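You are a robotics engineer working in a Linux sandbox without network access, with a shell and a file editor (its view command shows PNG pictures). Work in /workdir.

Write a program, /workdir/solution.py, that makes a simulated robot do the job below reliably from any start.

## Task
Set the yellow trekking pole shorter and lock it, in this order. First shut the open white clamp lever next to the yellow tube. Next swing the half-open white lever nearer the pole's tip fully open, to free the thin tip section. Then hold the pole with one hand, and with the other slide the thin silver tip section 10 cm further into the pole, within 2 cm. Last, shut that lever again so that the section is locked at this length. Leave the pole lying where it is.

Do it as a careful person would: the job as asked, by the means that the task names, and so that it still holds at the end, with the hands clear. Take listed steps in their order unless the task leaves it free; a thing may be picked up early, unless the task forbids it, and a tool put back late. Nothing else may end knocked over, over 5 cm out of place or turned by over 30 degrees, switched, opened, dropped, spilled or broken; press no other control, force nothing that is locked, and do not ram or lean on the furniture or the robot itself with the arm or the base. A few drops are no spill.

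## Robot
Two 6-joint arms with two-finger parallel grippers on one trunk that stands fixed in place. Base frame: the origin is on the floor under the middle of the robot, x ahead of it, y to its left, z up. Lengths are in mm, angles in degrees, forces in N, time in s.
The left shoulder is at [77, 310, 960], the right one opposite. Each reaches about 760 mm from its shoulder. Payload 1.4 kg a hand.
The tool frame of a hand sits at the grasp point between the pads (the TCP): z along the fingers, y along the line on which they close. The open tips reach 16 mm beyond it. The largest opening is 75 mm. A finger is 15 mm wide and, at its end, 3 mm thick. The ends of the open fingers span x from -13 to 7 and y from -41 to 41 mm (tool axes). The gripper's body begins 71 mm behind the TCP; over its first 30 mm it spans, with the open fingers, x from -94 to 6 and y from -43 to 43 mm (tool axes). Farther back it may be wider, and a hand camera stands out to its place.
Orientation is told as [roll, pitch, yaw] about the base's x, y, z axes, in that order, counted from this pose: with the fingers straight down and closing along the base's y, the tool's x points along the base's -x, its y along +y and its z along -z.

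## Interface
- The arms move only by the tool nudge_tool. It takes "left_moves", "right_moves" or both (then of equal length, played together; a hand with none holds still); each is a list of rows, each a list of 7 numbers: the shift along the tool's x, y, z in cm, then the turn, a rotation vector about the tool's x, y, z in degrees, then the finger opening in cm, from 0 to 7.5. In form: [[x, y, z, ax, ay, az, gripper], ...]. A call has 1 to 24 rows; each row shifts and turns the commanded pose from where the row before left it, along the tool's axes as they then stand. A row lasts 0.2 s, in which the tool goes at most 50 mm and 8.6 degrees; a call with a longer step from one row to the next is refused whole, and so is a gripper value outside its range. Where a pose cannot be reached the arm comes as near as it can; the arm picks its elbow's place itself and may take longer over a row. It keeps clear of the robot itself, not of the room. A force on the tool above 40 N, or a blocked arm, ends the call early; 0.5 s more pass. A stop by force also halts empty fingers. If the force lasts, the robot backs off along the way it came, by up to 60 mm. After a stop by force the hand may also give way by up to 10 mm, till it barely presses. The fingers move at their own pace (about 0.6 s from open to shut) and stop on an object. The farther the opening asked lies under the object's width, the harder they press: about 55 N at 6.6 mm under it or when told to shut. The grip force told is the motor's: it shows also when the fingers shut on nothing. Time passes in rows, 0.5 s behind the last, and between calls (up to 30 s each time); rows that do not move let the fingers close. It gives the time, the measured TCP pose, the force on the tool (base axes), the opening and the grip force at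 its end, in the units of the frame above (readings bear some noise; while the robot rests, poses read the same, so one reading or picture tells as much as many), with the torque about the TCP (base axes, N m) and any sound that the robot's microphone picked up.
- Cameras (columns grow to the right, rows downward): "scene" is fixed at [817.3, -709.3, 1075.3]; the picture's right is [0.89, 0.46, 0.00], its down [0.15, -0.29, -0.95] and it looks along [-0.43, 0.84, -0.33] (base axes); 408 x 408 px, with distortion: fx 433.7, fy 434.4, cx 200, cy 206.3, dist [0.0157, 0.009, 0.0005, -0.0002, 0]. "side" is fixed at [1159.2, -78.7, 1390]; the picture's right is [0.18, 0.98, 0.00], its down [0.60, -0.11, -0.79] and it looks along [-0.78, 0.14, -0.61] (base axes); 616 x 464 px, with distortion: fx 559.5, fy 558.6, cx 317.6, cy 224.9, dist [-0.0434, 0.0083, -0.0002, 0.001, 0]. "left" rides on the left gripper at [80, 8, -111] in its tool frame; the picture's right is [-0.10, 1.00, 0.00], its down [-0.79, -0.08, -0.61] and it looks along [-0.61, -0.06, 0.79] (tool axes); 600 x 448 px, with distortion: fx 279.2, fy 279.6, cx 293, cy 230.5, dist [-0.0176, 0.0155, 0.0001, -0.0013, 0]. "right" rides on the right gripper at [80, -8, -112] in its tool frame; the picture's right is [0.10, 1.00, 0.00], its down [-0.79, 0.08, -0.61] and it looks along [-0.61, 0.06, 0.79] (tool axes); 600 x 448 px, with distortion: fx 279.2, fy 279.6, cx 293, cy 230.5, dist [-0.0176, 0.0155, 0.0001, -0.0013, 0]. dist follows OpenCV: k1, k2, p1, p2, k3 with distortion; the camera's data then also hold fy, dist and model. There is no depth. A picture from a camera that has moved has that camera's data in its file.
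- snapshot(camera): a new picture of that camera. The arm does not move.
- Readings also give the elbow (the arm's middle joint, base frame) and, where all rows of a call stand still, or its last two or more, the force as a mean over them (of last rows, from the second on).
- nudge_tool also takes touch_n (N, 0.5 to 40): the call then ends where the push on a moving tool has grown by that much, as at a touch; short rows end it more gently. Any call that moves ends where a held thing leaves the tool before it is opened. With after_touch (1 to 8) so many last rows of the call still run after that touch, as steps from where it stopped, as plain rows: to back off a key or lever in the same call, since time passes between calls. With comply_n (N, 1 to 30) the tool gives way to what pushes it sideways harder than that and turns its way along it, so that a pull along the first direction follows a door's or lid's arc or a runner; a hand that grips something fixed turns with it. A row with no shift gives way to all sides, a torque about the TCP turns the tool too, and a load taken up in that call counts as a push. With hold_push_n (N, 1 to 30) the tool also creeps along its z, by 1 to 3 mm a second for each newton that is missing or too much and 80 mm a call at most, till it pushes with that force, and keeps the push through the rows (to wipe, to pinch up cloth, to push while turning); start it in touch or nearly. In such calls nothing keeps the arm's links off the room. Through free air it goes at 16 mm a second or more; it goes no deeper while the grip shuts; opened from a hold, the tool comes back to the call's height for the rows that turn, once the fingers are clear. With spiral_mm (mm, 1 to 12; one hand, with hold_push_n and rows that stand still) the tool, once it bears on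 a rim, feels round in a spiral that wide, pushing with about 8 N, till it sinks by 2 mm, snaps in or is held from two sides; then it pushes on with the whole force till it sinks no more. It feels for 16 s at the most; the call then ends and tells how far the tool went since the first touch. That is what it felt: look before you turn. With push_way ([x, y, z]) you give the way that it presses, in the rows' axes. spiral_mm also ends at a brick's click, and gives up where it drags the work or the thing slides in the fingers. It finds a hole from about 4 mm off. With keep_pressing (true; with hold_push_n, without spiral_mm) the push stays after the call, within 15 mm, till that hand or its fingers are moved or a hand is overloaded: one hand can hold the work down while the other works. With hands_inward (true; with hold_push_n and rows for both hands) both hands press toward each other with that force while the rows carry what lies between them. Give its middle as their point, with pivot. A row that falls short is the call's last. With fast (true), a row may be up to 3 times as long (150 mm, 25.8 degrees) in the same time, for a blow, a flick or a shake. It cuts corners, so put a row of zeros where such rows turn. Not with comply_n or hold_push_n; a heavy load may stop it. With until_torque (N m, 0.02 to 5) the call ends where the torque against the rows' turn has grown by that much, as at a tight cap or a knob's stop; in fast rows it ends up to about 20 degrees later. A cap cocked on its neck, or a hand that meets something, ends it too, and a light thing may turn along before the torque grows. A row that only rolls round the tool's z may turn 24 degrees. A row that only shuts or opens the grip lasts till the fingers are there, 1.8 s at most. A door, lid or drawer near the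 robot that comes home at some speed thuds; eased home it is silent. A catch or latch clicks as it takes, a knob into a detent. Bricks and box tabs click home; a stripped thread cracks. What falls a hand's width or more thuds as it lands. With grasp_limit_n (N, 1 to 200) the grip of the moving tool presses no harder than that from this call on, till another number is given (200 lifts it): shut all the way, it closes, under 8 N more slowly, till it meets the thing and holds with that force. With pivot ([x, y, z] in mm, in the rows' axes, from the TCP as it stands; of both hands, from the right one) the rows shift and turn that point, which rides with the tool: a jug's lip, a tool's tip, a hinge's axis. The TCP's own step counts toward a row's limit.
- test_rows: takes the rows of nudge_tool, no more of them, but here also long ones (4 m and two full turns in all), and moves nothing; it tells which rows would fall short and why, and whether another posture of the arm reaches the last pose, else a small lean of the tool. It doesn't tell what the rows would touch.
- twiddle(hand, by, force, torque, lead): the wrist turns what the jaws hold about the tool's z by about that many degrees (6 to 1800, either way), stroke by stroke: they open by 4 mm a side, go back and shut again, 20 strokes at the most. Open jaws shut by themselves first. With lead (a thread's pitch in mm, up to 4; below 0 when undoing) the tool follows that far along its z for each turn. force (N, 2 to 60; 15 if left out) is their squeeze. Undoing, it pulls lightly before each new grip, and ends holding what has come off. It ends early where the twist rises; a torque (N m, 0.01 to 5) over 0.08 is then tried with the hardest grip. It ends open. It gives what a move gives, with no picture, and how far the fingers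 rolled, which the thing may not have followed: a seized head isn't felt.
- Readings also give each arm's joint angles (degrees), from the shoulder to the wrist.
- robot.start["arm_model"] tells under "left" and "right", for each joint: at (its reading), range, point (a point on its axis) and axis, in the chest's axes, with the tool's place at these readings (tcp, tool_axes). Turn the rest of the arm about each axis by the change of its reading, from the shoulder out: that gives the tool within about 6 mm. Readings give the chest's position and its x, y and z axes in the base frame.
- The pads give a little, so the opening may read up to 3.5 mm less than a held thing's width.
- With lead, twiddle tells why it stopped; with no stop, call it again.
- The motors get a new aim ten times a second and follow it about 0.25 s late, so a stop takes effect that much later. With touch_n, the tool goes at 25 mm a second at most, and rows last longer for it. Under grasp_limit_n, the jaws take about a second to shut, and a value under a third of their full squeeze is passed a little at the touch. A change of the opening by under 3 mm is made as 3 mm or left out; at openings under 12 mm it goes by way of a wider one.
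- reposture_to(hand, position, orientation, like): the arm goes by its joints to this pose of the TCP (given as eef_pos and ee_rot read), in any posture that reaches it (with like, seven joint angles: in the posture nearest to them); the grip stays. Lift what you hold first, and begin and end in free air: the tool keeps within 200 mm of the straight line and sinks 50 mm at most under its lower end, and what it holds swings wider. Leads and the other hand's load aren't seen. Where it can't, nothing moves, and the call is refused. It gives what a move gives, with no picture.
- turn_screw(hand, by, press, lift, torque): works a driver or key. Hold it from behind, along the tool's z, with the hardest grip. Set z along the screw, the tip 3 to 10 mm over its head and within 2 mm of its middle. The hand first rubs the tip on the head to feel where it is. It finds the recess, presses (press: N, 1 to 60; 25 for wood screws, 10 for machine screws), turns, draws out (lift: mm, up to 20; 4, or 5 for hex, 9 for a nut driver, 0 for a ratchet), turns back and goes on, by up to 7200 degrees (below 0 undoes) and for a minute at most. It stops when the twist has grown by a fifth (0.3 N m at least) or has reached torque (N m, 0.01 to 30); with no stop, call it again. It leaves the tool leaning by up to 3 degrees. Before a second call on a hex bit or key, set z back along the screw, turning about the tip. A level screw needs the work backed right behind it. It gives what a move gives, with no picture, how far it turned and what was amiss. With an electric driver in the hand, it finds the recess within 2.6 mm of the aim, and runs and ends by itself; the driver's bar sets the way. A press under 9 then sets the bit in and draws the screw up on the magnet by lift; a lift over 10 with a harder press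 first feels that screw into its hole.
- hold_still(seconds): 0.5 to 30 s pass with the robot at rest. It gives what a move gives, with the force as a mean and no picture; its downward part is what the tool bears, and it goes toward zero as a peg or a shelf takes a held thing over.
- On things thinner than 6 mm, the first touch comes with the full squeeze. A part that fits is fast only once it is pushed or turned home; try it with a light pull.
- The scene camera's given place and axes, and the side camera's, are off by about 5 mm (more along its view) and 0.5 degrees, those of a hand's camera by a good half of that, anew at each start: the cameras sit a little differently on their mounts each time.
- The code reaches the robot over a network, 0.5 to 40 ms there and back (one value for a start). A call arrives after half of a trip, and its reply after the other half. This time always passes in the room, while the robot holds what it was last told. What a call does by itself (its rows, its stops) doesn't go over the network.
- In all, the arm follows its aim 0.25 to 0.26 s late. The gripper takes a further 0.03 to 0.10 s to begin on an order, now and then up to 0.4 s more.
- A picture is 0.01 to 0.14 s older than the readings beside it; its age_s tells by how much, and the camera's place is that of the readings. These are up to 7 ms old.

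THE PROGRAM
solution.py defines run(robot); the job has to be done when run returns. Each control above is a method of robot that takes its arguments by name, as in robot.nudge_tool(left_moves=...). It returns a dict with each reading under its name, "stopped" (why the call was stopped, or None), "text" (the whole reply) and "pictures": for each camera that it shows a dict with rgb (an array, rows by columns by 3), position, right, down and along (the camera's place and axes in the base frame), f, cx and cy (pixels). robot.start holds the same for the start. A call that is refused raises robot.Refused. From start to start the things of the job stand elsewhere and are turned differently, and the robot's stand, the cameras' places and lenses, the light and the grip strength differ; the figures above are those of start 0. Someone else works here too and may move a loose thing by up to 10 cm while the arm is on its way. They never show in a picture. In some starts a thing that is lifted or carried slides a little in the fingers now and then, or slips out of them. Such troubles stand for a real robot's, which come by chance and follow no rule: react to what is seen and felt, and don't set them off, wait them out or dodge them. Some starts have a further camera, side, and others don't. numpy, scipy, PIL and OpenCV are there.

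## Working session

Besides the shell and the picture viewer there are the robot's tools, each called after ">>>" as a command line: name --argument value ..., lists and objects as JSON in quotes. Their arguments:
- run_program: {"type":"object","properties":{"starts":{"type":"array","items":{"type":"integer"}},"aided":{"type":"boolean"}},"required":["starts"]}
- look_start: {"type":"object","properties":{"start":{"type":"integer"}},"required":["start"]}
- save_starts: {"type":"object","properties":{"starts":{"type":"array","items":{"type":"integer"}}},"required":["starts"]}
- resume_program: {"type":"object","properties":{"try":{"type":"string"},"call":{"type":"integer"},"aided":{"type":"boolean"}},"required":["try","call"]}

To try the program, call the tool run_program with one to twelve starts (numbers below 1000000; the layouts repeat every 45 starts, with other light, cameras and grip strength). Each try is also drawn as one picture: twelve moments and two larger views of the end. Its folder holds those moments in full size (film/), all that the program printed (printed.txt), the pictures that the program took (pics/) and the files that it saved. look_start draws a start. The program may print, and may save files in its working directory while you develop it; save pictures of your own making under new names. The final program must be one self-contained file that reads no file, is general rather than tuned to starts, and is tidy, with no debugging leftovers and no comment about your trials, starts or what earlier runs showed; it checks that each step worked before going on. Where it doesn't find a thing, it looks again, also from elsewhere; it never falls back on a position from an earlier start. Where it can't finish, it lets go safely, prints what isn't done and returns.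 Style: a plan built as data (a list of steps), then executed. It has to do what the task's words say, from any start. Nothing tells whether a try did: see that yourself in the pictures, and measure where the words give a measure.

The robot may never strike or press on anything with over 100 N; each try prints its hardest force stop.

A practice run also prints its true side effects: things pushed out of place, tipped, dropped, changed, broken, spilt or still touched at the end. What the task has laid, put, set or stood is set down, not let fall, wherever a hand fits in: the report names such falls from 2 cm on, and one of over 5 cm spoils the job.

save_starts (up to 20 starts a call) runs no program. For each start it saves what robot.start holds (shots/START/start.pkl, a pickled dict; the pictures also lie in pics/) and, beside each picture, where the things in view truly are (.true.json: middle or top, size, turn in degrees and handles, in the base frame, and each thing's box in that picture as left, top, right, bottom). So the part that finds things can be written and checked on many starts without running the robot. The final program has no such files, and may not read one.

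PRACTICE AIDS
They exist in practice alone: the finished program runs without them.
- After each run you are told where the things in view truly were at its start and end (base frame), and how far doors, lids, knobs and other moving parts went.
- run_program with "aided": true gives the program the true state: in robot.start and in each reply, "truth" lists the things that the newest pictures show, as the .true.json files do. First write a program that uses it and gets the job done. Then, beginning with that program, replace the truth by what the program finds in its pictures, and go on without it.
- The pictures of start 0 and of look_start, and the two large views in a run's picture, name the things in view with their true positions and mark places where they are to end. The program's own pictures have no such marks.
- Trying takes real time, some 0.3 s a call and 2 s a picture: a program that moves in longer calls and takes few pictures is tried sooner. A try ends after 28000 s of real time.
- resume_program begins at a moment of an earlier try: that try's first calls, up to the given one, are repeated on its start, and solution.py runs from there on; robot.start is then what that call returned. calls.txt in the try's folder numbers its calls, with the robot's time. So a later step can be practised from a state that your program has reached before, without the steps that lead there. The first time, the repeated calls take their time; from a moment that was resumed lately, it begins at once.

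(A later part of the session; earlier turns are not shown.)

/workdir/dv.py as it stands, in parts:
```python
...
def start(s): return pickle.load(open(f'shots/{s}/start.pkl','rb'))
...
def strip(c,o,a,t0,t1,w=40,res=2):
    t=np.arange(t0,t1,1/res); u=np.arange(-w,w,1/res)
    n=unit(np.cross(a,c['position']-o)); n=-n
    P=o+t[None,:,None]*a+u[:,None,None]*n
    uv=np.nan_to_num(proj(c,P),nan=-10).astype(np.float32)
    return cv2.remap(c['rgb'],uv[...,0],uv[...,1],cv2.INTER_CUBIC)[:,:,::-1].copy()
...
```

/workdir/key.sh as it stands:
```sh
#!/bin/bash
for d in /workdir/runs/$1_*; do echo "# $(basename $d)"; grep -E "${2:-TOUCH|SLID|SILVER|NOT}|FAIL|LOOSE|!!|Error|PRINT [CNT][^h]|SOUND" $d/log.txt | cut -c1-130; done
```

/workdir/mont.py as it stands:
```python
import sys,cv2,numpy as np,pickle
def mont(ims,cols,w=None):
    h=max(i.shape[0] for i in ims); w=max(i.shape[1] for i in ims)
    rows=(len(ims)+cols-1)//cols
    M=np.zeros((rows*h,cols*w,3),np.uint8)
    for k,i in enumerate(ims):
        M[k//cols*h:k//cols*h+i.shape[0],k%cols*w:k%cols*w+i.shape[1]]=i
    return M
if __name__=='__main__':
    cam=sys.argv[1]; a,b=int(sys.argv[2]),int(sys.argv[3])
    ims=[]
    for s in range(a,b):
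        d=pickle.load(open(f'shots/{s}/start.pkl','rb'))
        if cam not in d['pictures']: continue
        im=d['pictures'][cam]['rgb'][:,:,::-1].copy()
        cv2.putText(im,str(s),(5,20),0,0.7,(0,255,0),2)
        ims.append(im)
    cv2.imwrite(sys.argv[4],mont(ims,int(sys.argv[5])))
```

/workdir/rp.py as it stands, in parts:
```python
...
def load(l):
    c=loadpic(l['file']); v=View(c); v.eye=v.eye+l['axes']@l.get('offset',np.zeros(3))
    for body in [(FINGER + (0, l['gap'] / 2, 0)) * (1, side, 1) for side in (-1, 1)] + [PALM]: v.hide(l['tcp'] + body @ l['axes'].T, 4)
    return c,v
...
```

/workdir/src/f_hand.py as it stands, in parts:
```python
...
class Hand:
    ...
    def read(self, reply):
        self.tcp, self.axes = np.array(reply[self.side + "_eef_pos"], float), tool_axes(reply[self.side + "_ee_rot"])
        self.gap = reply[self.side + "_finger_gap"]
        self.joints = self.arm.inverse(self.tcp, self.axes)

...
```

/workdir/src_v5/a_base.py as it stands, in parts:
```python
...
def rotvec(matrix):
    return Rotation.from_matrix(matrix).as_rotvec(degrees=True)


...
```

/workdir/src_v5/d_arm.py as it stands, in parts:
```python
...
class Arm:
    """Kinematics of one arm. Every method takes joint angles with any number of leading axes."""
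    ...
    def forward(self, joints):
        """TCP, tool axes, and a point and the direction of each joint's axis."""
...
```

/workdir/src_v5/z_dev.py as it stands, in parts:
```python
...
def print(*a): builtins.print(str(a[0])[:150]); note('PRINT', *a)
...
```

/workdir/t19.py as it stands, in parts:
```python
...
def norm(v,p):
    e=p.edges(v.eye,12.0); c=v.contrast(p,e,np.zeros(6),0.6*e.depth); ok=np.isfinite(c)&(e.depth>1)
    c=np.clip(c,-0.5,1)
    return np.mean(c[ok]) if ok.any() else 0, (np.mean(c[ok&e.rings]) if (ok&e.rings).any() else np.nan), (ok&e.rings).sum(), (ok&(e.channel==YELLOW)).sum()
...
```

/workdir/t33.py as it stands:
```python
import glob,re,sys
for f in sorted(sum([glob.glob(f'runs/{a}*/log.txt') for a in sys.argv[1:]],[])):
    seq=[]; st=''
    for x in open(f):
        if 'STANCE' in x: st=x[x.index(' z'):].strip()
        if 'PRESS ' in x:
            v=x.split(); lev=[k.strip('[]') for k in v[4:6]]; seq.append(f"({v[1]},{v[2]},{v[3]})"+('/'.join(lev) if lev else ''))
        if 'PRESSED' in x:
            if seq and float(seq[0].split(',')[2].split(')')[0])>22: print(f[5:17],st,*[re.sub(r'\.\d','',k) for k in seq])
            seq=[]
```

>>> run_program --starts '[71,72,61,63]' --aided true

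```text
start 71: the program ran to its end; ended at 685 s after 389 calls; force stops 0; side effects: none; picture: runs/027_start71/film.png
truly, at the start (base frame, mm): pole eight upper lever middle [209.0, 263.0, 742.0], turned to 110.0 degrees (shut 0.0, open 110.0); pole eight lower lever middle [263.0, 127.0, 742.0], turned to 60.0 degrees (shut 0.0, open 110.0); number eight trekking pole middle [151.0, 485.0, 729.0], turned -71.0 degrees; pole eight lower section middle [288.0, 95.0, 721.0], slid to 200.0 (shut 0.0, open 330.0); pole eight middle section middle [218.0, 299.0, 722.0], slid to 100.0 (shut 0.0, open 340.0); pole eight upper thumb nut middle [212.0, 265.0, 712.0], turned to 360.0 degrees (shut 0.0, open 540.0); wrist strap middle [439.0, 469.0, 715.0]; wrist strap middle [513.0, 426.0, 716.0]; wrist strap middle [529.0, 505.0, 730.0]; wrist strap middle [574.0, 382.0, 716.0]; wrist strap middle [595.0, 306.0, 715.0]; wrist strap middle [588.0, 453.0, 730.0]; tool drawer middle [141.0, 442.0, 593.0], slid to 0.0 (shut 0.0, open 300.0); spares drawer middle [521.0, 62.0, 593.0], slid to 0.0 (shut 0.0, open 300.0)
truly, at the end (base frame, mm): pole eight upper lever middle [221.0, 270.0, 735.0], turned to -0.0 degrees (shut 0.0, open 110.0); pole eight lower lever middle [268.0, 130.0, 734.0], turned to -0.0 degrees (shut 0.0, open 110.0); number eight trekking pole middle [152.0, 489.0, 729.0], turned -71.0 degrees; pole eight lower section middle [256.0, 191.0, 721.0], slid to 100.4 (shut 0.0, open 330.0); pole eight lower thumb nut middle [260.0, 128.0, 711.0], turned to 360.0 degrees (shut 0.0, open 540.0); wrist strap middle [87.0, 688.0, 726.0]; pole eight upper thumb nut middle [212.0, 268.0, 712.0], turned to 360.0 degrees (shut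 0.0, open 540.0); pole eight middle section middle [219.0, 301.0, 722.0], slid to 100.8 (shut 0.0, open 340.0); tool drawer middle [141.0, 442.0, 593.0], slid to 0.0 (shut 0.0, open 300.0); wrist strap middle [439.0, 469.0, 715.0]; spares drawer middle [521.0, 62.0, 593.0], slid to 0.0 (shut 0.0, open 300.0); wrist strap middle [513.0, 426.0, 716.0]; wrist strap middle [595.0, 306.0, 715.0]; wrist strap middle [529.0, 505.0, 730.0]; wrist strap middle [666.0, 158.0, 724.0]; wrist strap middle [574.0, 382.0, 716.0]
truly, parts that move: pole eight upper lever turns from 0 (shut) to 110 (open) degrees: 110 at the start, -0 to 110 on the way, -0 at the end; pole eight lower lever turns from 0 (shut) to 110 (open) degrees: 60 at the start, -0 to 110 on the way, -0 at the end; pole eight lower section slides from 0 (shut) to 330 (open) mm: 200 at the start, 100.4 to 200 on the way, 100.4 at the end; pole eight middle section slides from 0 (shut) to 340 (open) mm: 100 at the start, 100 to 100.8 on the way, 100.8 at the end; pole eight upper thumb nut turns from 0 (shut) to 540 (open) degrees: 360 at the start, 360 to 360 on the way, 360 at the end; tool drawer slides from 0 (shut) to 300 (open) mm: 0 at the start, 0 to 0 on the way, 0 at the end; spares drawer slides from 0 (shut) to 300 (open) mm: 0 at the start, 0 to 0 on the way, 0 at the end; pole eight lower thumb nut turns from 0 (shut) to 540 (open) degrees: 360 at the start, 360 to 360 on the way, 360 at the end
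Could not shut the upper lever: the right hand is kept from its place
Could not shut the upper lever: the right hand is kept from its place
The pole is set shorter and locked.

start 72: the program ran to its end; ended at 669 s after 428 calls; force stops 0; side effects: none; picture: runs/027_start72/film.png
truly, at the start (base frame, mm): pole eight upper lever middle [354.0, -343.0, 742.0], turned to 110.0 degrees (shut 0.0, open 110.0); pole eight lower lever middle [357.0, -196.0, 741.0], turned to 60.0 degrees (shut 0.0, open 110.0); number eight trekking pole middle [321.0, -570.0, 729.0], turned 86.0 degrees; pole eight lower section middle [346.0, -157.0, 720.0], slid to 200.0 (shut 0.0, open 330.0); pole eight middle section middle [332.0, -372.0, 721.0], slid to 100.0 (shut 0.0, open 340.0); tool drawer middle [262.0, -462.0, 593.0], slid to 0.0 (shut 0.0, open 300.0)
truly, at the end (base frame, mm): pole eight upper lever middle [349.0, -351.0, 734.0], turned to -0.0 degrees (shut 0.0, open 110.0); pole eight lower lever middle [362.0, -205.0, 734.0], turned to -0.0 degrees (shut 0.0, open 110.0); number eight trekking pole middle [323.0, -579.0, 729.0], turned 85.0 degrees; pole eight lower section middle [348.0, -263.0, 721.0], slid to 102.7 (shut 0.0, open 330.0); pole eight middle section middle [338.0, -381.0, 721.0], slid to 100.0 (shut 0.0, open 340.0); wrist strap middle [302.0, -787.0, 727.0]; pole eight upper thumb nut middle [357.0, -353.0, 711.0], turned to 360.0 degrees (shut 0.0, open 540.0); tool drawer middle [262.0, -462.0, 593.0], slid to 0.0 (shut 0.0, open 300.0); pliers middle [388.0, -433.0, 575.0], turned -172.0 degrees; wrist strap middle [71.0, -693.0, 715.0]; cross screwdriver middle [160.0, -420.0, 582.0], turned -176.0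 degrees; wrist strap middle [32.0, -781.0, 730.0]; wrist strap middle [-12.0, -714.0, 716.0]; wrist strap middle [-46.0, -786.0, 730.0]; wrist strap middle [-86.0, -726.0, 716.0]
truly, parts that move: pole eight upper lever turns from 0 (shut) to 110 (open) degrees: 110 at the start, -0 to 110 on the way, -0 at the end; pole eight lower lever turns from 0 (shut) to 110 (open) degrees: 60 at the start, -0 to 110 on the way, -0 at the end; pole eight lower section slides from 0 (shut) to 330 (open) mm: 200 at the start, 102.7 to 200 on the way, 102.7 at the end; pole eight middle section slides from 0 (shut) to 340 (open) mm: 100 at the start, 100 to 100 on the way, 100 at the end; tool drawer slides from 0 (shut) to 300 (open) mm: 0 at the start, 0 to 0 on the way, 0 at the end; pole eight upper thumb nut turns from 0 (shut) to 540 (open) degrees: 360 at the start, 360 to 360 on the way, 360 at the end; pole eight lower thumb nut turns from 0 (shut) to 540 (open) degrees: 360 at the start, 360 to 360 on the way, 360 at the end
Could not shut the upper lever: stopped in row 14 (left hand): the arm was blocked; the commanded pose is now the measured one
The pole is set shorter and locked.

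start 61: the program ran to its end; ended at 438 s after 283 calls; force stops 0; side effects: none; picture: runs/027_start61/film.png
truly, at the start (base frame, mm): pole eight upper lever middle [348.0, -297.0, 742.0], turned to 110.0 degrees (shut 0.0, open 110.0); pole eight lower lever middle [339.0, -150.0, 741.0], turned to 60.0 degrees (shut 0.0, open 110.0); number eight trekking pole middle [334.0, -526.0, 729.0], turned 91.0 degrees; pole eight lower section middle [325.0, -112.0, 720.0], slid to 200.0 (shut 0.0, open 330.0); pole eight middle section middle [329.0, -328.0, 721.0], slid to 100.0 (shut 0.0, open 340.0); tool drawer middle [312.0, -412.0, 593.0], slid to 0.0 (shut 0.0, open 300.0); wrist strap middle [121.0, -643.0, 715.0]
truly, at the end (base frame, mm): pole eight upper lever middle [345.0, -300.0, 734.0], turned to -0.0 degrees (shut 0.0, open 110.0); pole eight lower lever middle [347.0, -154.0, 734.0], turned to -0.0 degrees (shut 0.0, open 110.0); number eight trekking pole middle [337.0, -529.0, 729.0], turned 89.0 degrees; pole eight lower section middle [338.0, -214.0, 721.0], slid to 101.5 (shut 0.0, open 330.0); pole eight upper thumb nut middle [354.0, -301.0, 711.0], turned to 360.0 degrees (shut 0.0, open 540.0); pole eight middle section middle [337.0, -331.0, 721.0], slid to 100.0 (shut 0.0, open 340.0); wrist strap middle [332.0, -738.0, 727.0]; tool drawer middle [312.0, -412.0, 593.0], slid to 0.0 (shut 0.0, open 300.0); wrist strap middle [121.0, -643.0, 715.0]; wrist strap middle [82.0, -731.0, 730.0]; wrist strap middle [38.0, -664.0, 716.0]; wrist strap middle [5.0, -736.0, 730.0]; wrist strap middle [-36.0, -676.0, 716.0]; number one trekking pole middle [125.0, -934.0, 732.0], turned -88.0 degrees
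truly, parts that move: pole eight upper lever turns from 0 (shut) to 110 (open) degrees: 110 at the start, -0 to 110 on the way, -0 at the end; pole eight lower lever turns from 0 (shut) to 110 (open) degrees: 60 at the start, -0 to 110 on the way, -0 at the end; pole eight lower section slides from 0 (shut) to 330 (open) mm: 200 at the start, 101.5 to 200 on the way, 101.5 at the end; pole eight middle section slides from 0 (shut) to 340 (open) mm: 100 at the start, 100 to 100 on the way, 100 at the end; tool drawer slides from 0 (shut) to 300 (open) mm: 0 at the start, 0 to 0 on the way, 0 at the end; pole eight upper thumb nut turns from 0 (shut) to 540 (open) degrees: 360 at the start, 360 to 360 on the way, 360 at the end; pole eight lower thumb nut turns from 0 (shut) to 540 (open) degrees: 360 at the start, 360 to 360 on the way, 360 at the end
The pole is set shorter and locked.

start 63: the program ran to its end; ended at 570 s after 340 calls; force stops 0; side effects: none; picture: runs/027_start63/film.png
truly, at the start (base frame, mm): pole eight upper lever middle [524.0, 142.0, 742.0], turned to 110.0 degrees (shut 0.0, open 110.0); pole eight lower lever middle [510.0, -5.0, 742.0], turned to 60.0 degrees (shut 0.0, open 110.0); number eight trekking pole middle [573.0, 366.0, 729.0], turned -98.0 degrees; pole eight lower section middle [517.0, -44.0, 721.0], slid to 200.0 (shut 0.0, open 330.0); wrist strap middle [605.0, 573.0, 727.0]; pole eight upper thumb nut middle [527.0, 142.0, 712.0], turned to 360.0 degrees (shut 0.0, open 540.0); spares drawer middle [462.0, -275.0, 593.0], slid to 0.0 (shut 0.0, open 300.0); pole eight middle section middle [548.0, 169.0, 722.0], slid to 100.0 (shut 0.0, open 340.0); wrist strap middle [687.0,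 -154.0, 715.0]; wrist strap middle [632.0, -310.0, 724.0]
truly, at the end (base frame, mm): pole eight upper lever middle [534.0, 142.0, 735.0], turned to -0.0 degrees (shut 0.0, open 110.0); pole eight lower lever middle [514.0, -4.0, 734.0], turned to -0.0 degrees (shut 0.0, open 110.0); number eight trekking pole middle [572.0, 368.0, 729.0], turned -98.0 degrees; pole eight lower section middle [530.0, 53.0, 721.0], slid to 103.3 (shut 0.0, open 330.0); pole eight middle section middle [546.0, 171.0, 722.0], slid to 100.4 (shut 0.0, open 340.0); wrist strap middle [714.0, -12.0, 716.0]; wrist strap middle [693.0, 71.0, 715.0]; wrist strap middle [687.0, -154.0, 715.0]; wrist strap middle [726.0, -86.0, 716.0]; wrist strap middle [786.0, -45.0, 730.0]; wrist strap middle [604.0, 575.0, 726.0]; wrist strap middle [781.0, 32.0, 730.0]; wrist strap middle [724.0, -245.0, 716.0]; wrist strap middle [632.0, -310.0, 724.0]; wrist strap middle [850.0, -122.0, 729.0]; wrist strap middle [761.0, -284.0, 726.0]
truly, parts that move: pole eight upper lever turns from 0 (shut) to 110 (open) degrees: 110 at the start, -0 to 110 on the way, -0 at the end; pole eight lower lever turns from 0 (shut) to 110 (open) degrees: 60 at the start, -0 to 110 on the way, -0 at the end; pole eight lower section slides from 0 (shut) to 330 (open) mm: 200 at the start, 103.3 to 200 on the way, 103.3 at the end; pole eight upper thumb nut turns from 0 (shut) to 540 (open) degrees: 360 at the start, 360 to 360 on the way, 360 at the end; spares drawer slides from 0 (shut) to 300 (open) mm: 0 at the start, 0 to 0 on the way, 0 at the end; pole eight middle section slides from 0 (shut) to 340 (open) mm: 100 at the start, 100 to 100.4 on the way, 100.4 at the end; tool drawer slides from 0 (shut)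 to 300 (open) mm: 0 at the start, 0 to 0 on the way, 0 at the end; pole eight lower thumb nut turns from 0 (shut) to 540 (open) degrees: 360 at the start, 360 to 362.6 on the way, 362.6 at the end
Could not shut the upper lever: stopped in row 15 (right hand): the arm was blocked; the commanded pose is now the measured one
The pole is set shorter and locked.
```

```bash
cd /workdir && ./key.sh 027 "STANCE|SWEPT|PRESSED|==" | head -120
```

```text
# 027_start61
== take hold of the pole 0
== shut the upper lever 23
   STANCE 0.0 c 4.4 x -0.6 0.8 0.0 z -0.5 -0.4 -0.8
   STANCE 0.0 c 3.9 x -0.6 0.8 0.0 z -0.5 -0.4 -0.8
   SWEPT -1.5 -3.3 31.8 [43 60 200 100]
   STANCE 0.0 c 3.5 x -0.6 0.8 0.0 z -0.5 -0.4 -0.8
   STANCE 0.0 c 3.5 x -0.6 0.8 0.0 z -0.5 -0.4 -0.8
   PRESSED 3.1 8.4 23.1 False [24 60 200 100]
   PRESSED 1.1 1.0 19.6 True [-0 60 200 100]
   PRESSED -1.2 -0.6 18.2 True [-0 60 200 100]
== open the lower lever 118
   STANCE 147.0 c 0.5 x 0.3 -1.0 0.1 z -0.1 -0.1 -1.0
   STANCE 147.0 c 0.6 x 0.3 -1.0 0.1 z -0.1 -0.1 -1.0
== slide the tip section in 142
   STANCE 245.0 c 0.4 x 1.0 0.0 -0.1 z -0.1 0.0 -1.0
== shut the lower lever 184
   STANCE 147.0 c 1.2 x 0.5 -0.9 -0.1 z -0.3 -0.1 -0.9
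   STANCE 147.0 c 1.1 x 0.5 -0.9 -0.1 z -0.3 -0.1 -0.9
   SWEPT 1.2 -4.8 29.6 [-0 41 102 100]
   STANCE 147.0 c 0.5 x 0.3 -1.0 0.2 z -0.1 -0.2 -1.0
   STANCE 147.0 c 0.4 x 0.3 -1.0 0.2 z -0.1 -0.2 -1.0
   PRESSED -1.9 7.6 23.2 False [-0 18 102 100]
   PRESSED 2.4 1.5 18.6 True [-0 -0 102 100]
   PRESSED 2.9 2.5 17.6 True [-0 -0 102 100]
== let go of the pole 278
# 027_start63
== take hold of the pole 0
== shut the upper lever 26
   STANCE 0.0 c 2.8 x 0.5 0.9 0.2 z -0.4 0.4 -0.8
   STANCE 0.0 c 3.0 x 0.5 0.9 0.2 z -0.4 0.4 -0.8
   SWEPT 0.6 -1.1 29.2 [42 60 200 100]
   STANCE 0.0 c 3.7 x 0.4 0.9 -0.1 z -0.6 0.2 -0.8
   STANCE 0.0 c 3.7 x 0.4 0.9 -0.1 z -0.6 0.2 -0.8
   PRESSED 3.0 1.3 17.6 True [-0 60 200 100]
  !! 98 clock: 167.1 left_eef_pos: [567.0, 314.7, 727.1] left_ee_rot: [5.2, -0.7, -98.0] left_force: [0.6, -0.9, 0.1] left_wrist_t
PRINT Could not shut the upper lever: stopped in row 15 (right hand): the arm was blocked; the commanded pose is now the measured 
== shut the upper lever 135
   STANCE 0.0 c 3.2 x 0.5 0.9 0.3 z -0.4 0.5 -0.8
   STANCE 0.0 c 3.1 x 0.5 0.9 0.3 z -0.4 0.5 -0.8
   STANCE 0.0 c 5.0 x 0.6 0.6 -0.5 z -0.7 0.2 -0.7
   STANCE 0.0 c 5.0 x 0.6 0.6 -0.5 z -0.7 0.2 -0.7
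   PRESSED 0.6 -0.4 17.8 True [-0 60 200 100]
   PRESSED -2.7 1.7 17.9 True [-0 60 200 100]
== open the lower lever 191
   STANCE 147.0 c 1.6 x -0.0 -1.0 -0.3 z -0.3 0.3 -0.9
   STANCE 147.0 c 1.6 x -0.0 -1.0 -0.3 z -0.3 0.3 -0.9
== slide the tip section in 215
   STANCE 232.0 c 0.5 x 1.0 0.0 -0.2 z -0.2 0.0 -1.0
== shut the lower lever 258
   STANCE 147.0 c 0.7 x 0.5 0.8 0.2 z 0.0 0.2 -1.0
   STANCE 147.0 c 0.8 x 0.5 0.8 0.2 z 0.0 0.2 -1.0
   SWEPT 0.7 1.1 30.2 [-0 40 103 100]
   STANCE 147.0 c 2.0 x 0.7 0.7 -0.2 z -0.3 0.0 -1.0
   STANCE 147.0 c 1.9 x 0.7 0.7 -0.2 z -0.3 0.0 -1.0
   PRESSED -0.9 1.9 18.5 True [-0 -0 103 100]
   PRESSED 0.8 1.4 18.8 True [-0 -0 103 100]
== let go of the pole 335
# 027_start71
== take hold of the pole 0
== shut the upper lever 27
   STANCE 0.0 c 54.3 x 0.6 -0.7 -0.5 z -0.7 -0.2 -0.6
   STANCE 0.0 c 49.0 x 0.0 0.7 -0.7 z -0.7 -0.5 -0.4
  !! 36 clock: 77.9 left_eef_pos: [153.8, 484.7, 733.2] left_ee_rot: [18.0, 5.2, 109.6] left_force: [-2.0, 0.0, 19.3] left_wrist_t
  !! 37 clock: 78.6 left_eef_pos: [153.8, 484.7, 733.2] left_ee_rot: [18.0, 5.2, 109.6] left_force: [-1.3, -0.8, 19.3] left_wrist_
PRINT Could not shut the upper lever: the right hand is kept from its place
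== shut the upper lever 71
   STANCE 0.0 c 76.3 x -0.6 -0.7 0.4 z -0.5 -0.1 -0.9
   STANCE 0.0 c 65.4 x 0.0 0.7 -0.7 z -0.7 -0.5 -0.4
  !! 81 clock: 190.4 left_eef_pos: [152.5, 487.5, 731.9] left_ee_rot: [18.5, 5.7, 109.6] left_force: [0.8, 1.7, 19.3] left_wrist_t
  !! 82 clock: 191.1 left_eef_pos: [152.5, 487.5, 731.9] left_ee_rot: [18.5, 5.7, 109.7] left_force: [0.6, 0.5, 19.5] left_wrist_t
PRINT Could not shut the upper lever: the right hand is kept from its place
== shut the upper lever 120
   STANCE 0.0 c 69.8 x -0.6 -0.7 0.4 z -0.5 -0.1 -0.9
   STANCE 0.0 c 61.1 x 0.0 0.7 -0.7 z -0.7 -0.5 -0.4
   SWEPT 1.3 -6.2 29.1 [43 60 200 101]
   STANCE 0.0 c 4.9 x 0.5 -0.7 -0.5 z -0.7 0.1 -0.7
   STANCE 0.0 c 4.8 x 0.6 -0.7 -0.5 z -0.6 0.1 -0.8
   PRESSED 0.1 7.8 23.8 False [20 60 200 101]
172 r LOOK m=57 sh=0.72 jump 6.9 -5.2 13.1 sd 21.4 21.4 20.4 skew 0.9 1.7 -1.0 [20 60 200 101] LOOSE
   PRESSED 3.6 11.0 23.4 False [1 60 200 101]
   PRESSED 1.1 0.4 24.7 True [-0 60 200 101]
   PRESSED 1.6 1.0 21.1 True [-0 60 200 101]
== open the lower lever 248
   STANCE 147.0 c 1.7 x 0.7 -0.7 -0.3 z -0.3 0.1 -0.9
   STANCE 147.0 c 1.5 x 0.7 -0.7 -0.3 z -0.3 0.1 -0.9
== slide the tip section in 271
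   STANCE 245.0 c 0.4 x 1.0 0.0 -0.1 z -0.1 0.0 -1.0
== shut the lower lever 313
   STANCE 147.0 c 2.0 x 0.7 -0.7 -0.2 z -0.3 0.0 -1.0
   STANCE 147.0 c 2.0 x 0.6 -0.7 -0.2 z -0.4 -0.1 -0.9
   SWEPT -0.9 -2.4 30.3 [-0 36 100 101]
   STANCE 147.0 c 1.0 x 0.2 -1.0 -0.1 z -0.3 0.0 -1.0
   STANCE 147.0 c 1.0 x 0.2 -1.0 -0.1 z -0.3 0.0 -1.0
   PRESSED -0.4 6.0 19.5 True [-0 -0 100 101]
   PRESSED -0.6 3.0 18.9 True [-0 -0 100 101]
== let go of the pole 384
# 027_start72
== take hold of the pole 0
== shut the upper lever 23
   STANCE 0.0 c 9.3 x -0.2 0.8 -0.5 z -0.7 -0.4 -0.5
   STANCE 0.0 c 9.2 x 0.0 0.7 -0.7 z -0.7 -0.4 -0.5
   SWEPT -1.7 -1.5 33.5 [43 60 200 100]
   STANCE 0.0 c 4.8 x 0.2 -1.0 0.1 z -0.7 -0.2 -0.7
   STANCE 0.0 c 4.7 x 0.2 -1.0 0.1 z -0.7 -0.2 -0.7
   PRESSED 1.0 8.1 25.3 False [27 60 200 100]
   PRESSED 1.8 6.6 21.4 False [21 60 200 100]
   PRESSED 2.6 3.8 16.8 True [-0 60 200 100]
   PRESSED 2.1 4.6 13.0 False [-0 60 200 100]
  !! 163 clock: 252.9 left_eef_pos: [322.9, -347.1, 773.3] left_ee_rot: [49.6, 9.0, -172.3] left_force: [-4.3, 11.7, 6.2] left_wri
PRINT Could not shut the upper lever: stopped in row 14 (left hand): the arm was blocked; the commanded pose is now the measured o
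== shut the upper lever 200
   STANCE 0.0 c 11.3 x -0.2 0.8 -0.5 z -0.7 -0.4 -0.5
   STANCE 0.0 c 10.6 x 0.0 0.7 -0.7 z -0.7 -0.4 -0.5
   STANCE 0.0 c 7.3 x 0.0 0.9 -0.5 z -0.7 -0.3 -0.6
   STANCE 0.0 c 7.1 x 0.0 0.9 -0.5 z -0.7 -0.3 -0.6
   PRESSED -0.1 3.6 17.2 True [-0 60 200 100]
   PRESSED -1.7 2.7 16.2 True [-0 60 200 100]
== open the lower lever 257
   STANCE 147.0 c 1.2 x 0.5 -0.9 -0.1 z -0.3 -0.1 -0.9
```

```bash
cd /workdir && python t33.py 027; for s in 72 63; do n=$(grep -n '!!.*blocked' runs/027_start$s/log.txt | head -1 | cut -d: -f1); echo "# $s"; sed -n "$((n-9)),$((n+5))p" runs/027_start$s/log.txt | cut -c1-420; done
```

```text
027_start61/ z -0.5 -0.4 -0.8 (-0,0,33)42/60 (1,3,32)42/60 (2,6,28)34/60 (3,8,23)24/60
027_start61/ z -0.5 -0.4 -0.8 (-0,-0,26)23/60 (-0,0,25)23/60 (0,0,25)23/60 (0,0,23)21/60 (1,1,19)-0/60
027_start61/ z -0.1 -0.2 -1.0 (-1,0,30)-0/32 (-2,3,29)-0/32 (-2,5,28)-0/29 (-1,7,23)-0/18
027_start61/ z -0.1 -0.2 -1.0 (1,-0,24)-0/18 (1,-0,24)-0/18 (1,0,23)-0/18 (2,0,21)-0/14 (2,1,18)-0/-0
027_start63/ z -0.6 0.2 -0.8 (-2,-1,34)42/60 (1,0,31)41/60 (2,0,30)39/60 (2,2,27)31/60 (3,1,17)-0/60
027_start63/ z -0.3 0.0 -1.0 (-1,-1,31)-0/40 (-1,-0,30)-0/36 (-0,1,28)-0/32 (-1,1,26)-0/27 (-0,1,18)-0/-0
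027_start71/ z -0.6 0.1 -0.8 (-1,0,34)43/60 (-0,2,33)41/60 (-0,5,29)31/60 (0,7,23)20/60
027_start71/ z -0.6 0.1 -0.8 (-1,-1,38)18/60 (-0,2,37)18/60 (0,2,34)13/60 (3,11,23)1/60
027_start71/ z -0.6 0.1 -0.8 (-0,0,24)1/60 (0,1,24)1/60 (0,0,23)1/60 (0,-0,23)1/60 (1,0,24)-0/60
027_start71/ z -0.3 0.0 -1.0 (-1,-0,31)-0/36 (0,2,31)-0/36 (0,3,28)-0/31 (0,4,26)-0/25 (-0,6,19)-0/-0
027_start72/ z -0.7 -0.2 -0.7 (1,-2,34)43/60 (1,3,32)40/60 (1,8,25)27/60
027_start72/ z -0.7 -0.2 -0.7 (-0,-0,30)27/60 (0,5,26)26/60 (1,5,24)26/60 (1,6,21)21/60
027_start72/ z -0.7 -0.2 -0.7 (-0,1,27)20/60 (1,5,23)20/60 (1,5,22)18/60 (2,4,19)16/60 (2,3,16)-0/60
027_start72/ z -0.3 -0.2 -0.9 (-1,-1,33)-0/43 (-1,3,31)-0/37 (-0,6,27)-0/31 (-0,8,23)-0/22
027_start72/ z -0.3 -0.2 -0.9 (-0,-2,24)-0/22 (-0,-1,23)-0/22 (-0,-0,22)-0/22 (-0,0,20)-0/16 (0,1,17)-0/-0
# 72
# 63sed: invalid option -- '9'
Usage: sed [OPTION]... {script-only-if-no-other-script} [input-file]...

  -n, --quiet, --silent
                 suppress automatic printing of pattern space
      --debug
                 annotate program execution
  -e script, --expression=script
                 add the script to the commands to be executed
  -f script-file, --file=script-file
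                 add the contents of script-file to the commands to be executed
  --follow-symlinks
                 follow symlinks when processing in place
  -i[SUFFIX], --in-place[=SUFFIX]
                 edit files in place (makes backup if SUFFIX supplied)
  -l N, --line-length=N
                 specify the desired line-wrap length for the 'l' command
  --posix
                 disable all GNU extensions.
  -E, -r, --regexp-extended
                 use extended regular expressions in the script
                 (for portability use POSIX -E).
  -s, --separate
                 consider files as separate rather than as a single,
                 continuous long stream.
      --sandbox
                 operate in sandbox mode (disable e/r/w commands).
  -u, --unbuffered
                 load minimal amounts of data from the input files and flush
                 the output buffers more often
  -z, --null-data
                 separate lines by NUL characters
      --help     display this help and exit
      --version  output version information and exit

If no -e, --expression, -f, or --file option is given, then the first
non-option argument is taken as the sed script to interpret.  All
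remaining arguments are names of input files; if no input files are
specified, then the standard input is read.

GNU sed home page: <https://www.gnu.org/software/sed/>.
General help using GNU software: <https://www.gnu.org/gethelp/>.
sed: invalid option -- '9'
Usage: sed [OPTION]... {script-only-if-no-other-script} [input-file]...

  -n, --quiet, --silent
                 suppress automatic printing of pattern space
      --debug
                 annotate program execution
  -e script, --expression=script
                 add the script to the commands to be executed
  -f script-file, --file=script-file
                 add the contents of script-file to the commands to be executed
  --follow-symlinks
                 follow symlinks when processing in place
  -i[SUFFIX], --in-place[=SUFFIX]
                 edit files in place (makes backup if SUFFIX supplied)
  -l N, --line-length=N
                 specify the desired line-wrap length for the 'l' command
  --posix
                 disable all GNU extensions.
  -E, -r, --regexp-extended
                 use extended regular expressions in the script
                 (for portability use POSIX -E).
  -s, --separate
                 consider files as separate rather than as a single,
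                 continuous long stream.
      --sandbox
                 operate in sandbox mode (disable e/r/w commands).
  -u, --unbuffered
                 load minimal amounts of data from the input files and flush
                 the output buffers more often
  -z, --null-data
                 separate lines by NUL characters
      --help     display this help and exit
      --version  output version information and exit

If no -e, --expression, -f, or --file option is given, then the first
non-option argument is taken as the sed script to interpret.  All
remaining arguments are names of input files; if no input files are
specified, then the standard input is read.

GNU sed home page: <https://www.gnu.org/software/sed/>.
General help using GNU software: <https://www.gnu.org/gethelp/>.
```

```bash
cd /workdir && for s in 72 63; do n=$(grep -n '  !! ' runs/027_start$s/log.txt | head -1 | cut -d: -f1); echo "# $s"; sed -n "$((n-16)),$((n+4))p" runs/027_start$s/log.txt | cut -c1-420; done; grep -n "^98\b\| 98 " runs/027_start63/calls.txt | cut -c1-200 | head -3
```

```text
# 72
  145 l to 50.0 12.0 89.2 | at 51.1 12.2 85.6 | F -5.9 -2.6 -1.4 | o -222.4 -0.3 9.5 | dq -0.2 -0.9 0.3 -0.4 -0.4 -0.5
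  146 l fingers 75 -> 75.1
147 l LOOK m=79 sh=0.75 jump -0.2 -0.8 -1.2 sd 5.8 6.1 5.6 skew 0.6 -2.1 -0.6 [-0 60 200 100] 
   LEVER 0 0.0 0.43 [-0 60 200 100] view 0.6 -0.2 0.8
  148 l fingers 8 -> 7.8
  149 l to 0.0 2.0 58.0 | at -0.1 1.7 60.7 | F 13.9 5.3 2.4 | o -222.4 -0.3 9.5 | dq 0.2 0.9 -0.7 0.3 0.1 0.3
  150 l to 0.0 2.0 31.8 | at -1.0 1.5 32.3 | F 6.9 3.3 2.6 | o -222.4 -0.3 9.5 | dq 0.2 0.8 -0.3 -0.2 -0.1 0.1
151 l LOOK-c m=38 sh=0.78 jump 1.9 -1.3 0.7 sd 5.2 5.5 5.3 skew 0.8 -2.1 -0.6 [-0 60 200 100] 
  152 l to 0.0 2.0 26.8 | at -0.6 1.5 27.1 | F 0.2 -0.6 0.7 | o -222.4 -0.3 9.5 | dq 0.1 0.6 0.2 -0.5 -0.2 -0.4
  153 l to 0.4 2.3 21.8 | at -2.2 1.5 26.9 | F -0.2 -1.0 1.4 | o -222.5 -0.3 9.5 | dq 0.1 0.9 0.3 -0.5 -0.2 -0.3
  154 l to 1.9 2.7 16.8 | at 1.8 3.0 17.8 | F -5.8 -3.8 -0.6 | o -222.5 -0.3 9.5 | dq 0.1 0.9 0.6 -0.8 0.0 -0.2
155 l LOOK-c m=36 sh=0.75 jump 0.0 0.4 0.7 sd 2.6 2.6 2.7 skew 0.7 -2.1 -0.6 [-0 60 200 100] 
   PRESS 1.8 3.4 18.5 [-0 60 200 100]
   PRESS 3.1 3.4 15.8 [-0 60 200 100]
   PRESS 3.8 2.7 14.9 [-0 60 200 100]
   PRESS 3.9 3.1 13.0 [-0 60 200 100]
  !! 163 clock: 252.9 left_eef_pos: [322.9, -347.1, 773.3] left_ee_rot: [49.6, 9.0, -172.3] left_force: [-4.3, 11.7, 6.2] left_wrist_torque: [-0.01, 0.04, 0.06] left_finger_gap: 7.8 left_grip_force: 0.1 left_joint angles: [70.6, 75.5, 0.0, 53.1, 1.2, 86.8, -104.3] left_elbow: [150.9, 40.1, 1026.1] right_eef_pos: [321.4, -568.7, 728.7] right_ee_rot: [-0.2, 0.3, -95.3] right_force: [1.9, 0.2, 0.5] right_wrist_torque: [
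PRINT Could not shut the upper lever: stopped in row 14 (left hand): the arm was blocked; the commanded pose is now the measured one
  164 l to 3.4 5.0 38.8 | at 6.4 7.7 32.2 | F 8.1 3.4 1.8 | o -222.4 -1.4 11.5 | dq -0.1 -0.3 0.4 -1.7 0.2 -0.1
  165 l to 6.4 7.7 95.0 | at 13.8 11.0 69.3 | F -7.0 -3.1 -1.7 | o -222.4 -1.3 11.5 | dq 0.2 -3.8 4.5 -6.1 0.9 -0.2
  166 l to 6.4 7.7 95.0 | at 7.7 8.8 94.5 | F -4.3 -3.3 -2.2 | o -222.4 -1.3 11.5 | dq 0.3 -3.4 3.7 -6.3 1.2 -0.7
# 63
  80 r fingers 75 -> 74.8
81 r LOOK m=65 sh=0.73 jump -0.5 -0.2 0.0 sd 5.1 5.3 4.8 skew -0.6 -0.5 -0.4 [-0 60 200 100] 
   LEVER 0 0.0 0.47 [-0 60 200 100] view 0.6 0.2 0.8
  82 r fingers 8 -> 7.6
  83 r to 0.0 2.0 58.0 | at 0.5 4.1 61.2 | F 5.4 -5.6 1.0 | o -189.1 -6.0 10.4 | dq 0.2 0.9 -0.4 -0.1 0.2 0.5
  84 r to 0.0 2.0 31.8 | at -0.3 1.2 31.6 | F 4.6 -3.5 2.8 | o -189.0 -6.0 10.4 | dq 0.1 1.1 -0.2 -0.1 -0.0 0.3
85 r LOOK-c m=28 sh=0.70 jump 2.4 2.3 0.4 sd 4.8 5.1 4.7 skew -0.9 -0.2 -0.2 [-0 60 200 100] 
  86 r to 0.0 2.0 31.8 | at 0.4 3.2 31.8 | F 5.9 -4.2 1.3 | o -189.1 -5.8 10.3 | dq 0.3 0.8 -0.2 -0.1 0.3 0.0
  87 r to 0.0 2.0 26.8 | at 0.2 2.7 27.9 | F -0.4 0.6 1.2 | o -189.1 -5.8 10.3 | dq 0.3 0.8 0.7 -1.0 0.1 -0.3
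  88 r to -0.1 1.5 21.8 | at -0.1 1.7 22.9 | F -2.4 2.6 1.3 | o -189.1 -5.8 10.3 | dq 0.2 0.9 0.6 -1.0 0.1 -0.3
  89 r to -0.0 1.7 16.8 | at 1.2 1.5 17.7 | F 1.7 -2.4 1.1 | o -189.1 -5.8 10.3 | dq 0.2 1.0 0.4 -1.3 0.1 -0.2
90 r LOOK-c m=25 sh=0.71 jump 0.4 -0.4 -0.7 sd 2.6 2.7 2.7 skew -0.8 -0.2 -0.2 [-0 60 200 100] 
   PRESS 1.6 1.1 17.0 [-0 60 200 100]
   PRESS 1.5 -0.4 15.5 [-0 60 200 100]
   PRESS 1.3 -0.9 15.0 [-0 60 200 100]
   PRESS 1.2 -2.1 13.4 [-0 60 200 100]
  !! 98 clock: 167.1 left_eef_pos: [567.0, 314.7, 727.1] left_ee_rot: [5.2, -0.7, -98.0] left_force: [0.6, -0.9, 0.1] left_wrist_torque: [0.07, 0.01, -0.04] left_finger_gap: 17.8 left_grip_force: 54.2 left_joint angles: [2.9, 62.9, 0.0, 67.6, 44.4, 88.8, -95.0] left_elbow: [315.1, 287.0, 1079.9] right_eef_pos: [540.4, 143.8, 767.0] right_ee_rot: [-39.7, -4.8, 149.0] right_force: [-6.7, -6.2, 2.7] right_wrist_torque: 
PRINT Could not shut the upper lever: stopped in row 15 (right hand): the arm was blocked; the commanded pose is now the measured one
  99 r to 1.1 -1.8 38.6 | at 6.0 -6.2 33.4 | F 7.8 -6.0 2.4 | o -190.4 -3.1 13.4 | dq -0.0 -0.0 0.1 -2.1 0.1 -0.1
  100 r to 6.0 -6.2 95.0 | at 12.5 -11.4 73.1 | F -3.6 2.8 -1.3 | o -190.4 -3.1 13.4 | dq 0.1 -3.6 3.4 -4.1 0.4 -0.2
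  101 r to 6.0 -6.2 95.0 | at 6.2 -6.4 95.0 | F -5.4 5.2 -1.4 | o -190.4 -3.1 13.4 | dq 0.1 -3.6 3.5 -4.9 0.7 -0.5
98:98 167.1 s nudge_tool
```

```bash
cd /workdir && cat dv.py | head -40; ls runs/027_start63 | head; cat > t34.py <<'E'
import sys,glob,pickle,re
from dv import *
for f in ('a_base','b_pole','c_view','d_arm'): exec(open(f'src/{f}.py').read())
for d in sorted(sum([glob.glob(f'runs/{a}*') for a in sys.argv[1:]],[])):
    s=int(d.split('start')[1]); st=start(s%45)
    L=pickle.load(open(d+'/leads.pkl','rb')); log=open(d+'/log.txt').read()
    bad=[int(x) for x in re.findall(r'!! (\d+) ',log)]
    for l in L:
        if len(l['aims'])==13:
            A=Arm(st['arm_model'][l['side']],np.array(st['chest position']),np.array(st['chest axes']))
            tcp,ax,_,_=A.forward(l['path']); t0,a0,_,_=A.forward(l['joints'])
            dist=np.linalg.norm(tcp-t0,axis=1); ang=np.linalg.norm(rotvec(ax@a0.T),axis=1)
            print(d[5:],l['n'],len(l['path']),'max %.0f mm %.0f deg'%(dist.max(),ang.max()),'BLOCK' if l['n']+1 in bad or l['n']+2 in bad else '', ' '.join('%.0f'%x for x in dist) if dist.max()>95 else '', 'dq',np.round(np.abs(l['path']-l['joints']).max(0)))
E
python t34.py 025 026 027 | sort -k5 -n | tail -22 | cut -c1-230
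```

```text
import json,glob,os,pickle,cv2,numpy as np
from mont import mont
Z=np.array([0,0,1.])
def unit(v): v=np.asarray(v,float); return v/np.linalg.norm(v)
def loadpic(f):
    c=json.load(open(f[:-4]+'.json')); c={k:(np.array(v) if isinstance(v,list) else v) for k,v in c.items()}
    c['rgb']=cv2.imread(f)[:,:,::-1].copy(); return c
def start(s): return pickle.load(open(f'shots/{s}/start.pkl','rb'))
def truth(s):
    th={}
    for f in glob.glob(f'shots/{s}/pics/*.true.json'):
        for t in json.load(open(f))['things']:
            n=t['name']
            for k in ['upper lever','lower lever','trekking pole','lower section','middle section']:
                if k in n: th[k]=t
    U=np.array(th['upper lever']['pivot']);L=np.array(th['lower lever']['pivot']);T=np.array(th['lower section']['handles'][0])
    a=unit(L-U)
    for i in range(5):
        sd=unit(np.cross(Z,a)); up=np.cross(a,sd)
        o=U+17.3*sd-12*up; a=unit(T-o)
    o=(o+L+17.3*sd-12*up-147*a)/2
    return o,a
def proj(c,P):
    P=np.asarray(P,float); d=P-c['position']; z=d@c['along']; z=np.where(z>1,z,np.nan)
    x=d@c['right']/z; y=d@c['down']/z; k=c.get('dist',np.zeros(5)); r=x*x+y*y
    g=1+k[0]*r+k[1]*r*r+k[4]*r**3
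    return np.stack([c['f']*(x*g+2*k[2]*x*y+k[3]*(r+2*x*x))+c['cx'],c.get('fy',c['f'])*(y*g+k[2]*(r+2*y*y)+2*k[3]*x*y)+c['cy']],-1)
def strip(c,o,a,t0,t1,w=40,res=2):
    t=np.arange(t0,t1,1/res); u=np.arange(-w,w,1/res)
    n=unit(np.cross(a,c['position']-o)); n=-n
    P=o+t[None,:,None]*a+u[:,None,None]*n
    uv=np.nan_to_num(proj(c,P),nan=-10).astype(np.float32)
    return cv2.remap(c['rgb'],uv[...,0],uv[...,1],cv2.INTER_CUBIC)[:,:,::-1].copy()
def ruler(im,t0,res,step=50):
    for t in range(int(np.ceil(t0/step))*step,int(t0+im.shape[1]/res),step):
        x=int((t-t0)*res); cv2.line(im,(x,0),(x,12),(255,0,0),1); cv2.putText(im,str(t),(x+2,12),0,0.4,(255,0,0),1)
    return im
calls.txt
film
film.png
leads.pkl
log.txt
looks.pkl
pics
printed.txt
solution.py
025_start48 73 22 max 173 mm 25 deg  63 80 82 105 105 125 125 144 144 160 159 173 173 173 151 122 93 70 48 17 10 10 dq [ 1.  9.  6. 10.  7.  2.]
025_start48 101 23 max 175 mm 25 deg  57 73 73 94 94 114 114 135 135 155 155 175 175 175 152 123 94 94 72 49 19 12 12 dq [ 1. 10.  5. 10.  5.  2.]
026_start134 77 26 max 182 mm 26 deg  68 82 84 109 109 131 131 150 150 167 167 182 182 182 159 128 97 97 74 50 50 33 17 17 10 10 dq [ 1.  9.  7. 10.  1.  2.]
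025_start70 72 26 max 183 mm 29 deg  58 76 76 99 99 121 121 142 142 163 183 183 183 161 140 119 98 98 74 50 50 34 18 18 10 10 dq [ 1.  9.  5. 12. 13.  3.]
026_start115 70 26 max 186 mm 29 deg  61 79 79 101 101 123 123 144 145 165 186 186 186 163 143 122 101 101 77 53 53 37 21 21 13 13 dq [ 1.  9.  5. 12. 13.  2.]
026_start115 95 27 max 186 mm 29 deg  59 76 76 99 99 121 121 143 143 165 165 186 186 186 164 143 122 101 101 77 53 53 37 20 20 12 12 dq [ 1.  9.  5. 13. 12.  3.]
026_start134 102 26 max 186 mm 27 deg  59 76 77 99 99 121 121 143 143 164 164 186 186 186 163 132 101 101 77 52 52 36 20 20 12 12 dq [ 1. 10.  5. 12.  2.  2.]
025_start70 102 27 max 188 mm 30 deg  62 78 78 101 101 123 123 145 145 167 167 188 188 188 166 145 124 103 103 79 55 55 39 23 23 15 15 dq [ 0.  9.  5. 14. 13.  3.]
027_start61 86 24 max 208 mm 31 deg  69 87 87 112 112 137 137 162 162 185 185 208 208 208 184 161 138 114 87 60 42 23 14 14 dq [ 1. 10.  5. 15.  6.  2.]
026_start114 65 27 max 214 mm 31 deg  76 88 90 116 116 142 142 167 167 190 190 214 214 214 190 166 142 118 118 91 63 63 44 25 25 16 16 dq [ 0. 10.  5. 15.  3.  3.]
026_start114 90 27 max 214 mm 32 deg  69 88 88 114 114 140 140 165 165 190 190 214 214 214 191 167 143 119 119 91 63 63 44 25 25 16 16 dq [ 0. 10.  5. 16.  4.  3.]
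027_start61 110 24 max 214 mm 32 deg  73 91 91 117 117 142 142 166 166 190 190 214 214 214 190 167 144 120 93 66 48 29 20 20 dq [ 1. 10.  5. 15.  6.  3.]
027_start63 159 24 max 228 mm 36 deg  67 89 89 118 118 146 146 174 174 201 201 228 228 228 204 179 152 126 95 64 43 21 11 11 dq [ 2. 11.  4. 19.  3.  3.]
025_start91 73 27 max 229 mm 34 deg  81 100 100 129 129 156 156 182 182 207 207 229 229 229 205 179 154 128 128 98 68 68 47 27 27 17 17 dq [ 0. 10.  6. 17.  2.  3.]
027_start63 183 24 max 231 mm 36 deg  70 92 92 121 121 149 149 177 177 204 204 231 231 231 207 182 155 128 98 67 45 24 13 13 dq [ 2. 11.  4. 20.  2.  3.]
027_start63 73 22 max 232 mm 37 deg  57 83 83 110 139 168 184 199 216 232 232 232 209 183 157 130 99 68 47 26 15 15 dq [ 2. 11.  5. 20.  5.  3.]
025_start91 102 27 max 234 mm 36 deg  76 97 97 125 125 153 153 180 180 207 207 234 234 234 210 184 158 132 132 102 72 72 51 31 31 21 21 dq [ 0. 10.  6. 19.  2.  3.]
027_start63 97 25 max 236 mm 36 deg BLOCK 74 97 97 126 126 154 154 182 182 209 209 236 236 236 213 187 160 133 133 103 71 50 29 18 18 dq [ 2. 11.  7. 17.  4.  3.]
027_start72 115 28 max 250 mm 37 deg  75 99 99 130 130 161 161 191 191 221 221 250 250 250 225 197 169 140 140 117 95 73 73 50 27 27 16 16 dq [ 1. 11.  5. 20.  2.  3.]
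027_start72 224 26 max 253 mm 37 deg  80 103 103 134 134 164 164 194 194 224 224 253 253 253 228 200 171 143 143 121 99 76 54 32 21 21 dq [ 1. 11.  5. 20.  6.  4.]
027_start72 248 28 max 253 mm 37 deg  79 103 103 134 134 164 164 194 194 224 224 253 253 253 228 200 171 142 142 120 98 76 76 54 31 31 20 20 dq [ 1. 11.  5. 20.  6.  4.]
027_start72 162 28 max 256 mm 37 deg BLOCK 80 104 104 135 135 166 166 196 196 226 226 256 256 256 231 202 174 144 144 122 100 77 77 55 32 32 20 20 dq [ 1. 11.  6. 19.  2.  3.]
```

```bash
cd /workdir && sed -i "s/np.round(np.abs(l\['path'\]-l\['joints'\]).max(0)))/np.round(np.abs(l['path']-l['joints']).max(0),1),'q',np.round(l['joints']),'end',np.round(l['path'][len(dist)\/\/2]))/; s/' '.join('%.0f'%x for x in dist) if dist.max()>95 else '', //" t34.py && python t34.py 02 | sort -k5 -n | tail -14 | cut -c1-230; python - <<'E'
import re,glob
for f in glob.glob('/workdir/runs/0*/log.txt'):
    for x in open(f):
        if 'blocked' in x and 'PRINT' in x: print(f[14:26],x[:110].strip())
E
```

```text
020_start70 60 15 max 183 mm 29 deg  dq [ 0.4  8.6  5.2 12.5 13.2  2.7] q [23. 62. 74.  7. 68. 88.] end [22. 71. 79. 20. 81. 85.]
022_start70 61 16 max 183 mm 29 deg  dq [ 0.9  9.3  4.5 12.3 13.2  2.5] q [23. 61. 75.  7. 69. 88.] end [23. 68. 78. 16. 79. 86.]
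020_start70 83 16 max 184 mm 29 deg  dq [ 0.5  8.9  4.5 13.4 12.9  2.7] q [23. 63. 76.  5. 68. 88.] end [23. 69. 79. 15. 79. 86.]
022_start48 248 17 max 191 mm 29 deg  dq [ 1.3 10.   4.9 12.4  8.2  2.3] q [42. 63. 69. 16. 88. 92.] end [42. 70. 73. 26. 95. 91.]
022_start48 224 17 max 193 mm 29 deg  dq [ 1.5  9.9  5.7 11.6  8.6  2.3] q [42. 63. 68. 18. 88. 92.] end [41. 70. 72. 28. 95. 90.]
020_start69 83 17 max 209 mm 32 deg  dq [ 0.1  9.2  5.1 17.   3.9  2.6] q [  33.   68.   65.    6.   88. -102.] end [  33.   75.   69.   21.   85. -100.]
022_start69 55 17 max 211 mm 31 deg  dq [ 0.5 10.1  5.4 14.6  3.4  2.6] q [  33.   68.   63.   10.   87. -102.] end [  32.   75.   67.   22.   85. -101.]
022_start69 81 17 max 212 mm 32 deg  dq [ 0.2  9.6  5.1 16.5  4.   2.6] q [  33.   69.   63.    8.   88. -102.] end [  33.   76.   67.   22.   85. -100.]
020_start69 58 17 max 219 mm 32 deg  dq [ 0.1  9.2  7.  15.4  3.9  2.5] q [  33.   68.   62.   10.   88. -102.] end [  33.   75.   68.   22.   85. -100.]
022_start91 214 17 max 221 mm 32 deg  dq [ 0.7  9.8  6.4 15.   3.6  2.1] q [29. 67. 66. -7. 97. 45.] end [ 29.  74.  71.   6. 100.  43.]
020_start46 65 17 max 233 mm 35 deg  dq [ 0.3  9.4  6.8 18.4  3.7  3.1] q [  33.   68.   65.   -0.   91. -100.] end [ 33.  75.  71.  15.  88. -97.]
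020_start46 88 17 max 234 mm 35 deg  dq [ 0.5  9.5  6.2 19.   3.9  3.2] q [ 33.  69.  65.  -2.  91. -99.] end [ 33.  77.  70.  14.  88. -97.]
022_start91 149 18 max 239 mm 35 deg  dq [ 0.9 10.3  6.8 17.2  3.   2.5] q [ 31.  68.  65.  -7.  87. -57.] end [ 31.  76.  70.   7.  86. -55.]
022_start91 274 18 max 242 mm 36 deg  dq [ 1.2 10.6  4.6 20.3  4.2  4. ] q [26. 70. 64. -4. 95. 92.] end [25. 77. 66. 11. 98. 89.]
021_start69/ PRINT Could not shut the upper lever: stopped in row 8 (left hand): the arm was blocked; the commanded pose is
021_start69/ PRINT Could not shut the upper lever: stopped in row 8 (left hand): the arm was blocked; the commanded pose is
021_start69/ PRINT Could not shut the upper lever: stopped in row 8 (left hand): the arm was blocked; the commanded pose is
021_start69/ PRINT Could not shut the upper lever: stopped in row 8 (left hand): the arm was blocked; the commanded pose is
027_start72/ PRINT Could not shut the upper lever: stopped in row 14 (left hand): the arm was blocked; the commanded pose i
021_start70/ PRINT Could not shut the upper lever: stopped in row 8 (left hand): the arm was blocked; the commanded pose is
021_start70/ PRINT Could not shut the upper lever: stopped in row 8 (left hand): the arm was blocked; the commanded pose is
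021_start70/ PRINT Could not shut the upper lever: stopped in row 8 (left hand): the arm was blocked; the commanded pose is
027_start63/ PRINT Could not shut the upper lever: stopped in row 15 (right hand): the arm was blocked; the commanded pose
021_start48/ PRINT Could not shut the upper lever: stopped in row 8 (left hand): the arm was blocked; the commanded pose is
021_start48/ PRINT Could not shut the upper lever: stopped in row 8 (left hand): the arm was blocked; the commanded pose is
021_start48/ PRINT Could not shut the upper lever: stopped in row 8 (left hand): the arm was blocked; the commanded pose is
021_start48/ PRINT Could not shut the upper lever: stopped in row 8 (left hand): the arm was blocked; the commanded pose is
018_start27/ PRINT Could not shut the upper lever: stopped in row 12 (left hand): the arm was blocked; the commanded pose i
016_start1/l PRINT Could not shut the upper lever: stopped in row 1 (left hand): the arm was blocked; the commanded pose isTraceback (most recent call last):
  File "/workdir/t34.py", line 6, in <module>
    L=pickle.load(open(d+'/leads.pkl','rb')); log=open(d+'/log.txt').read()
                  ~~~~^^^^^^^^^^^^^^^^^^^^^
FileNotFoundError: [Errno 2] No such file or directory: 'runs/023_start70/leads.pkl'
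```

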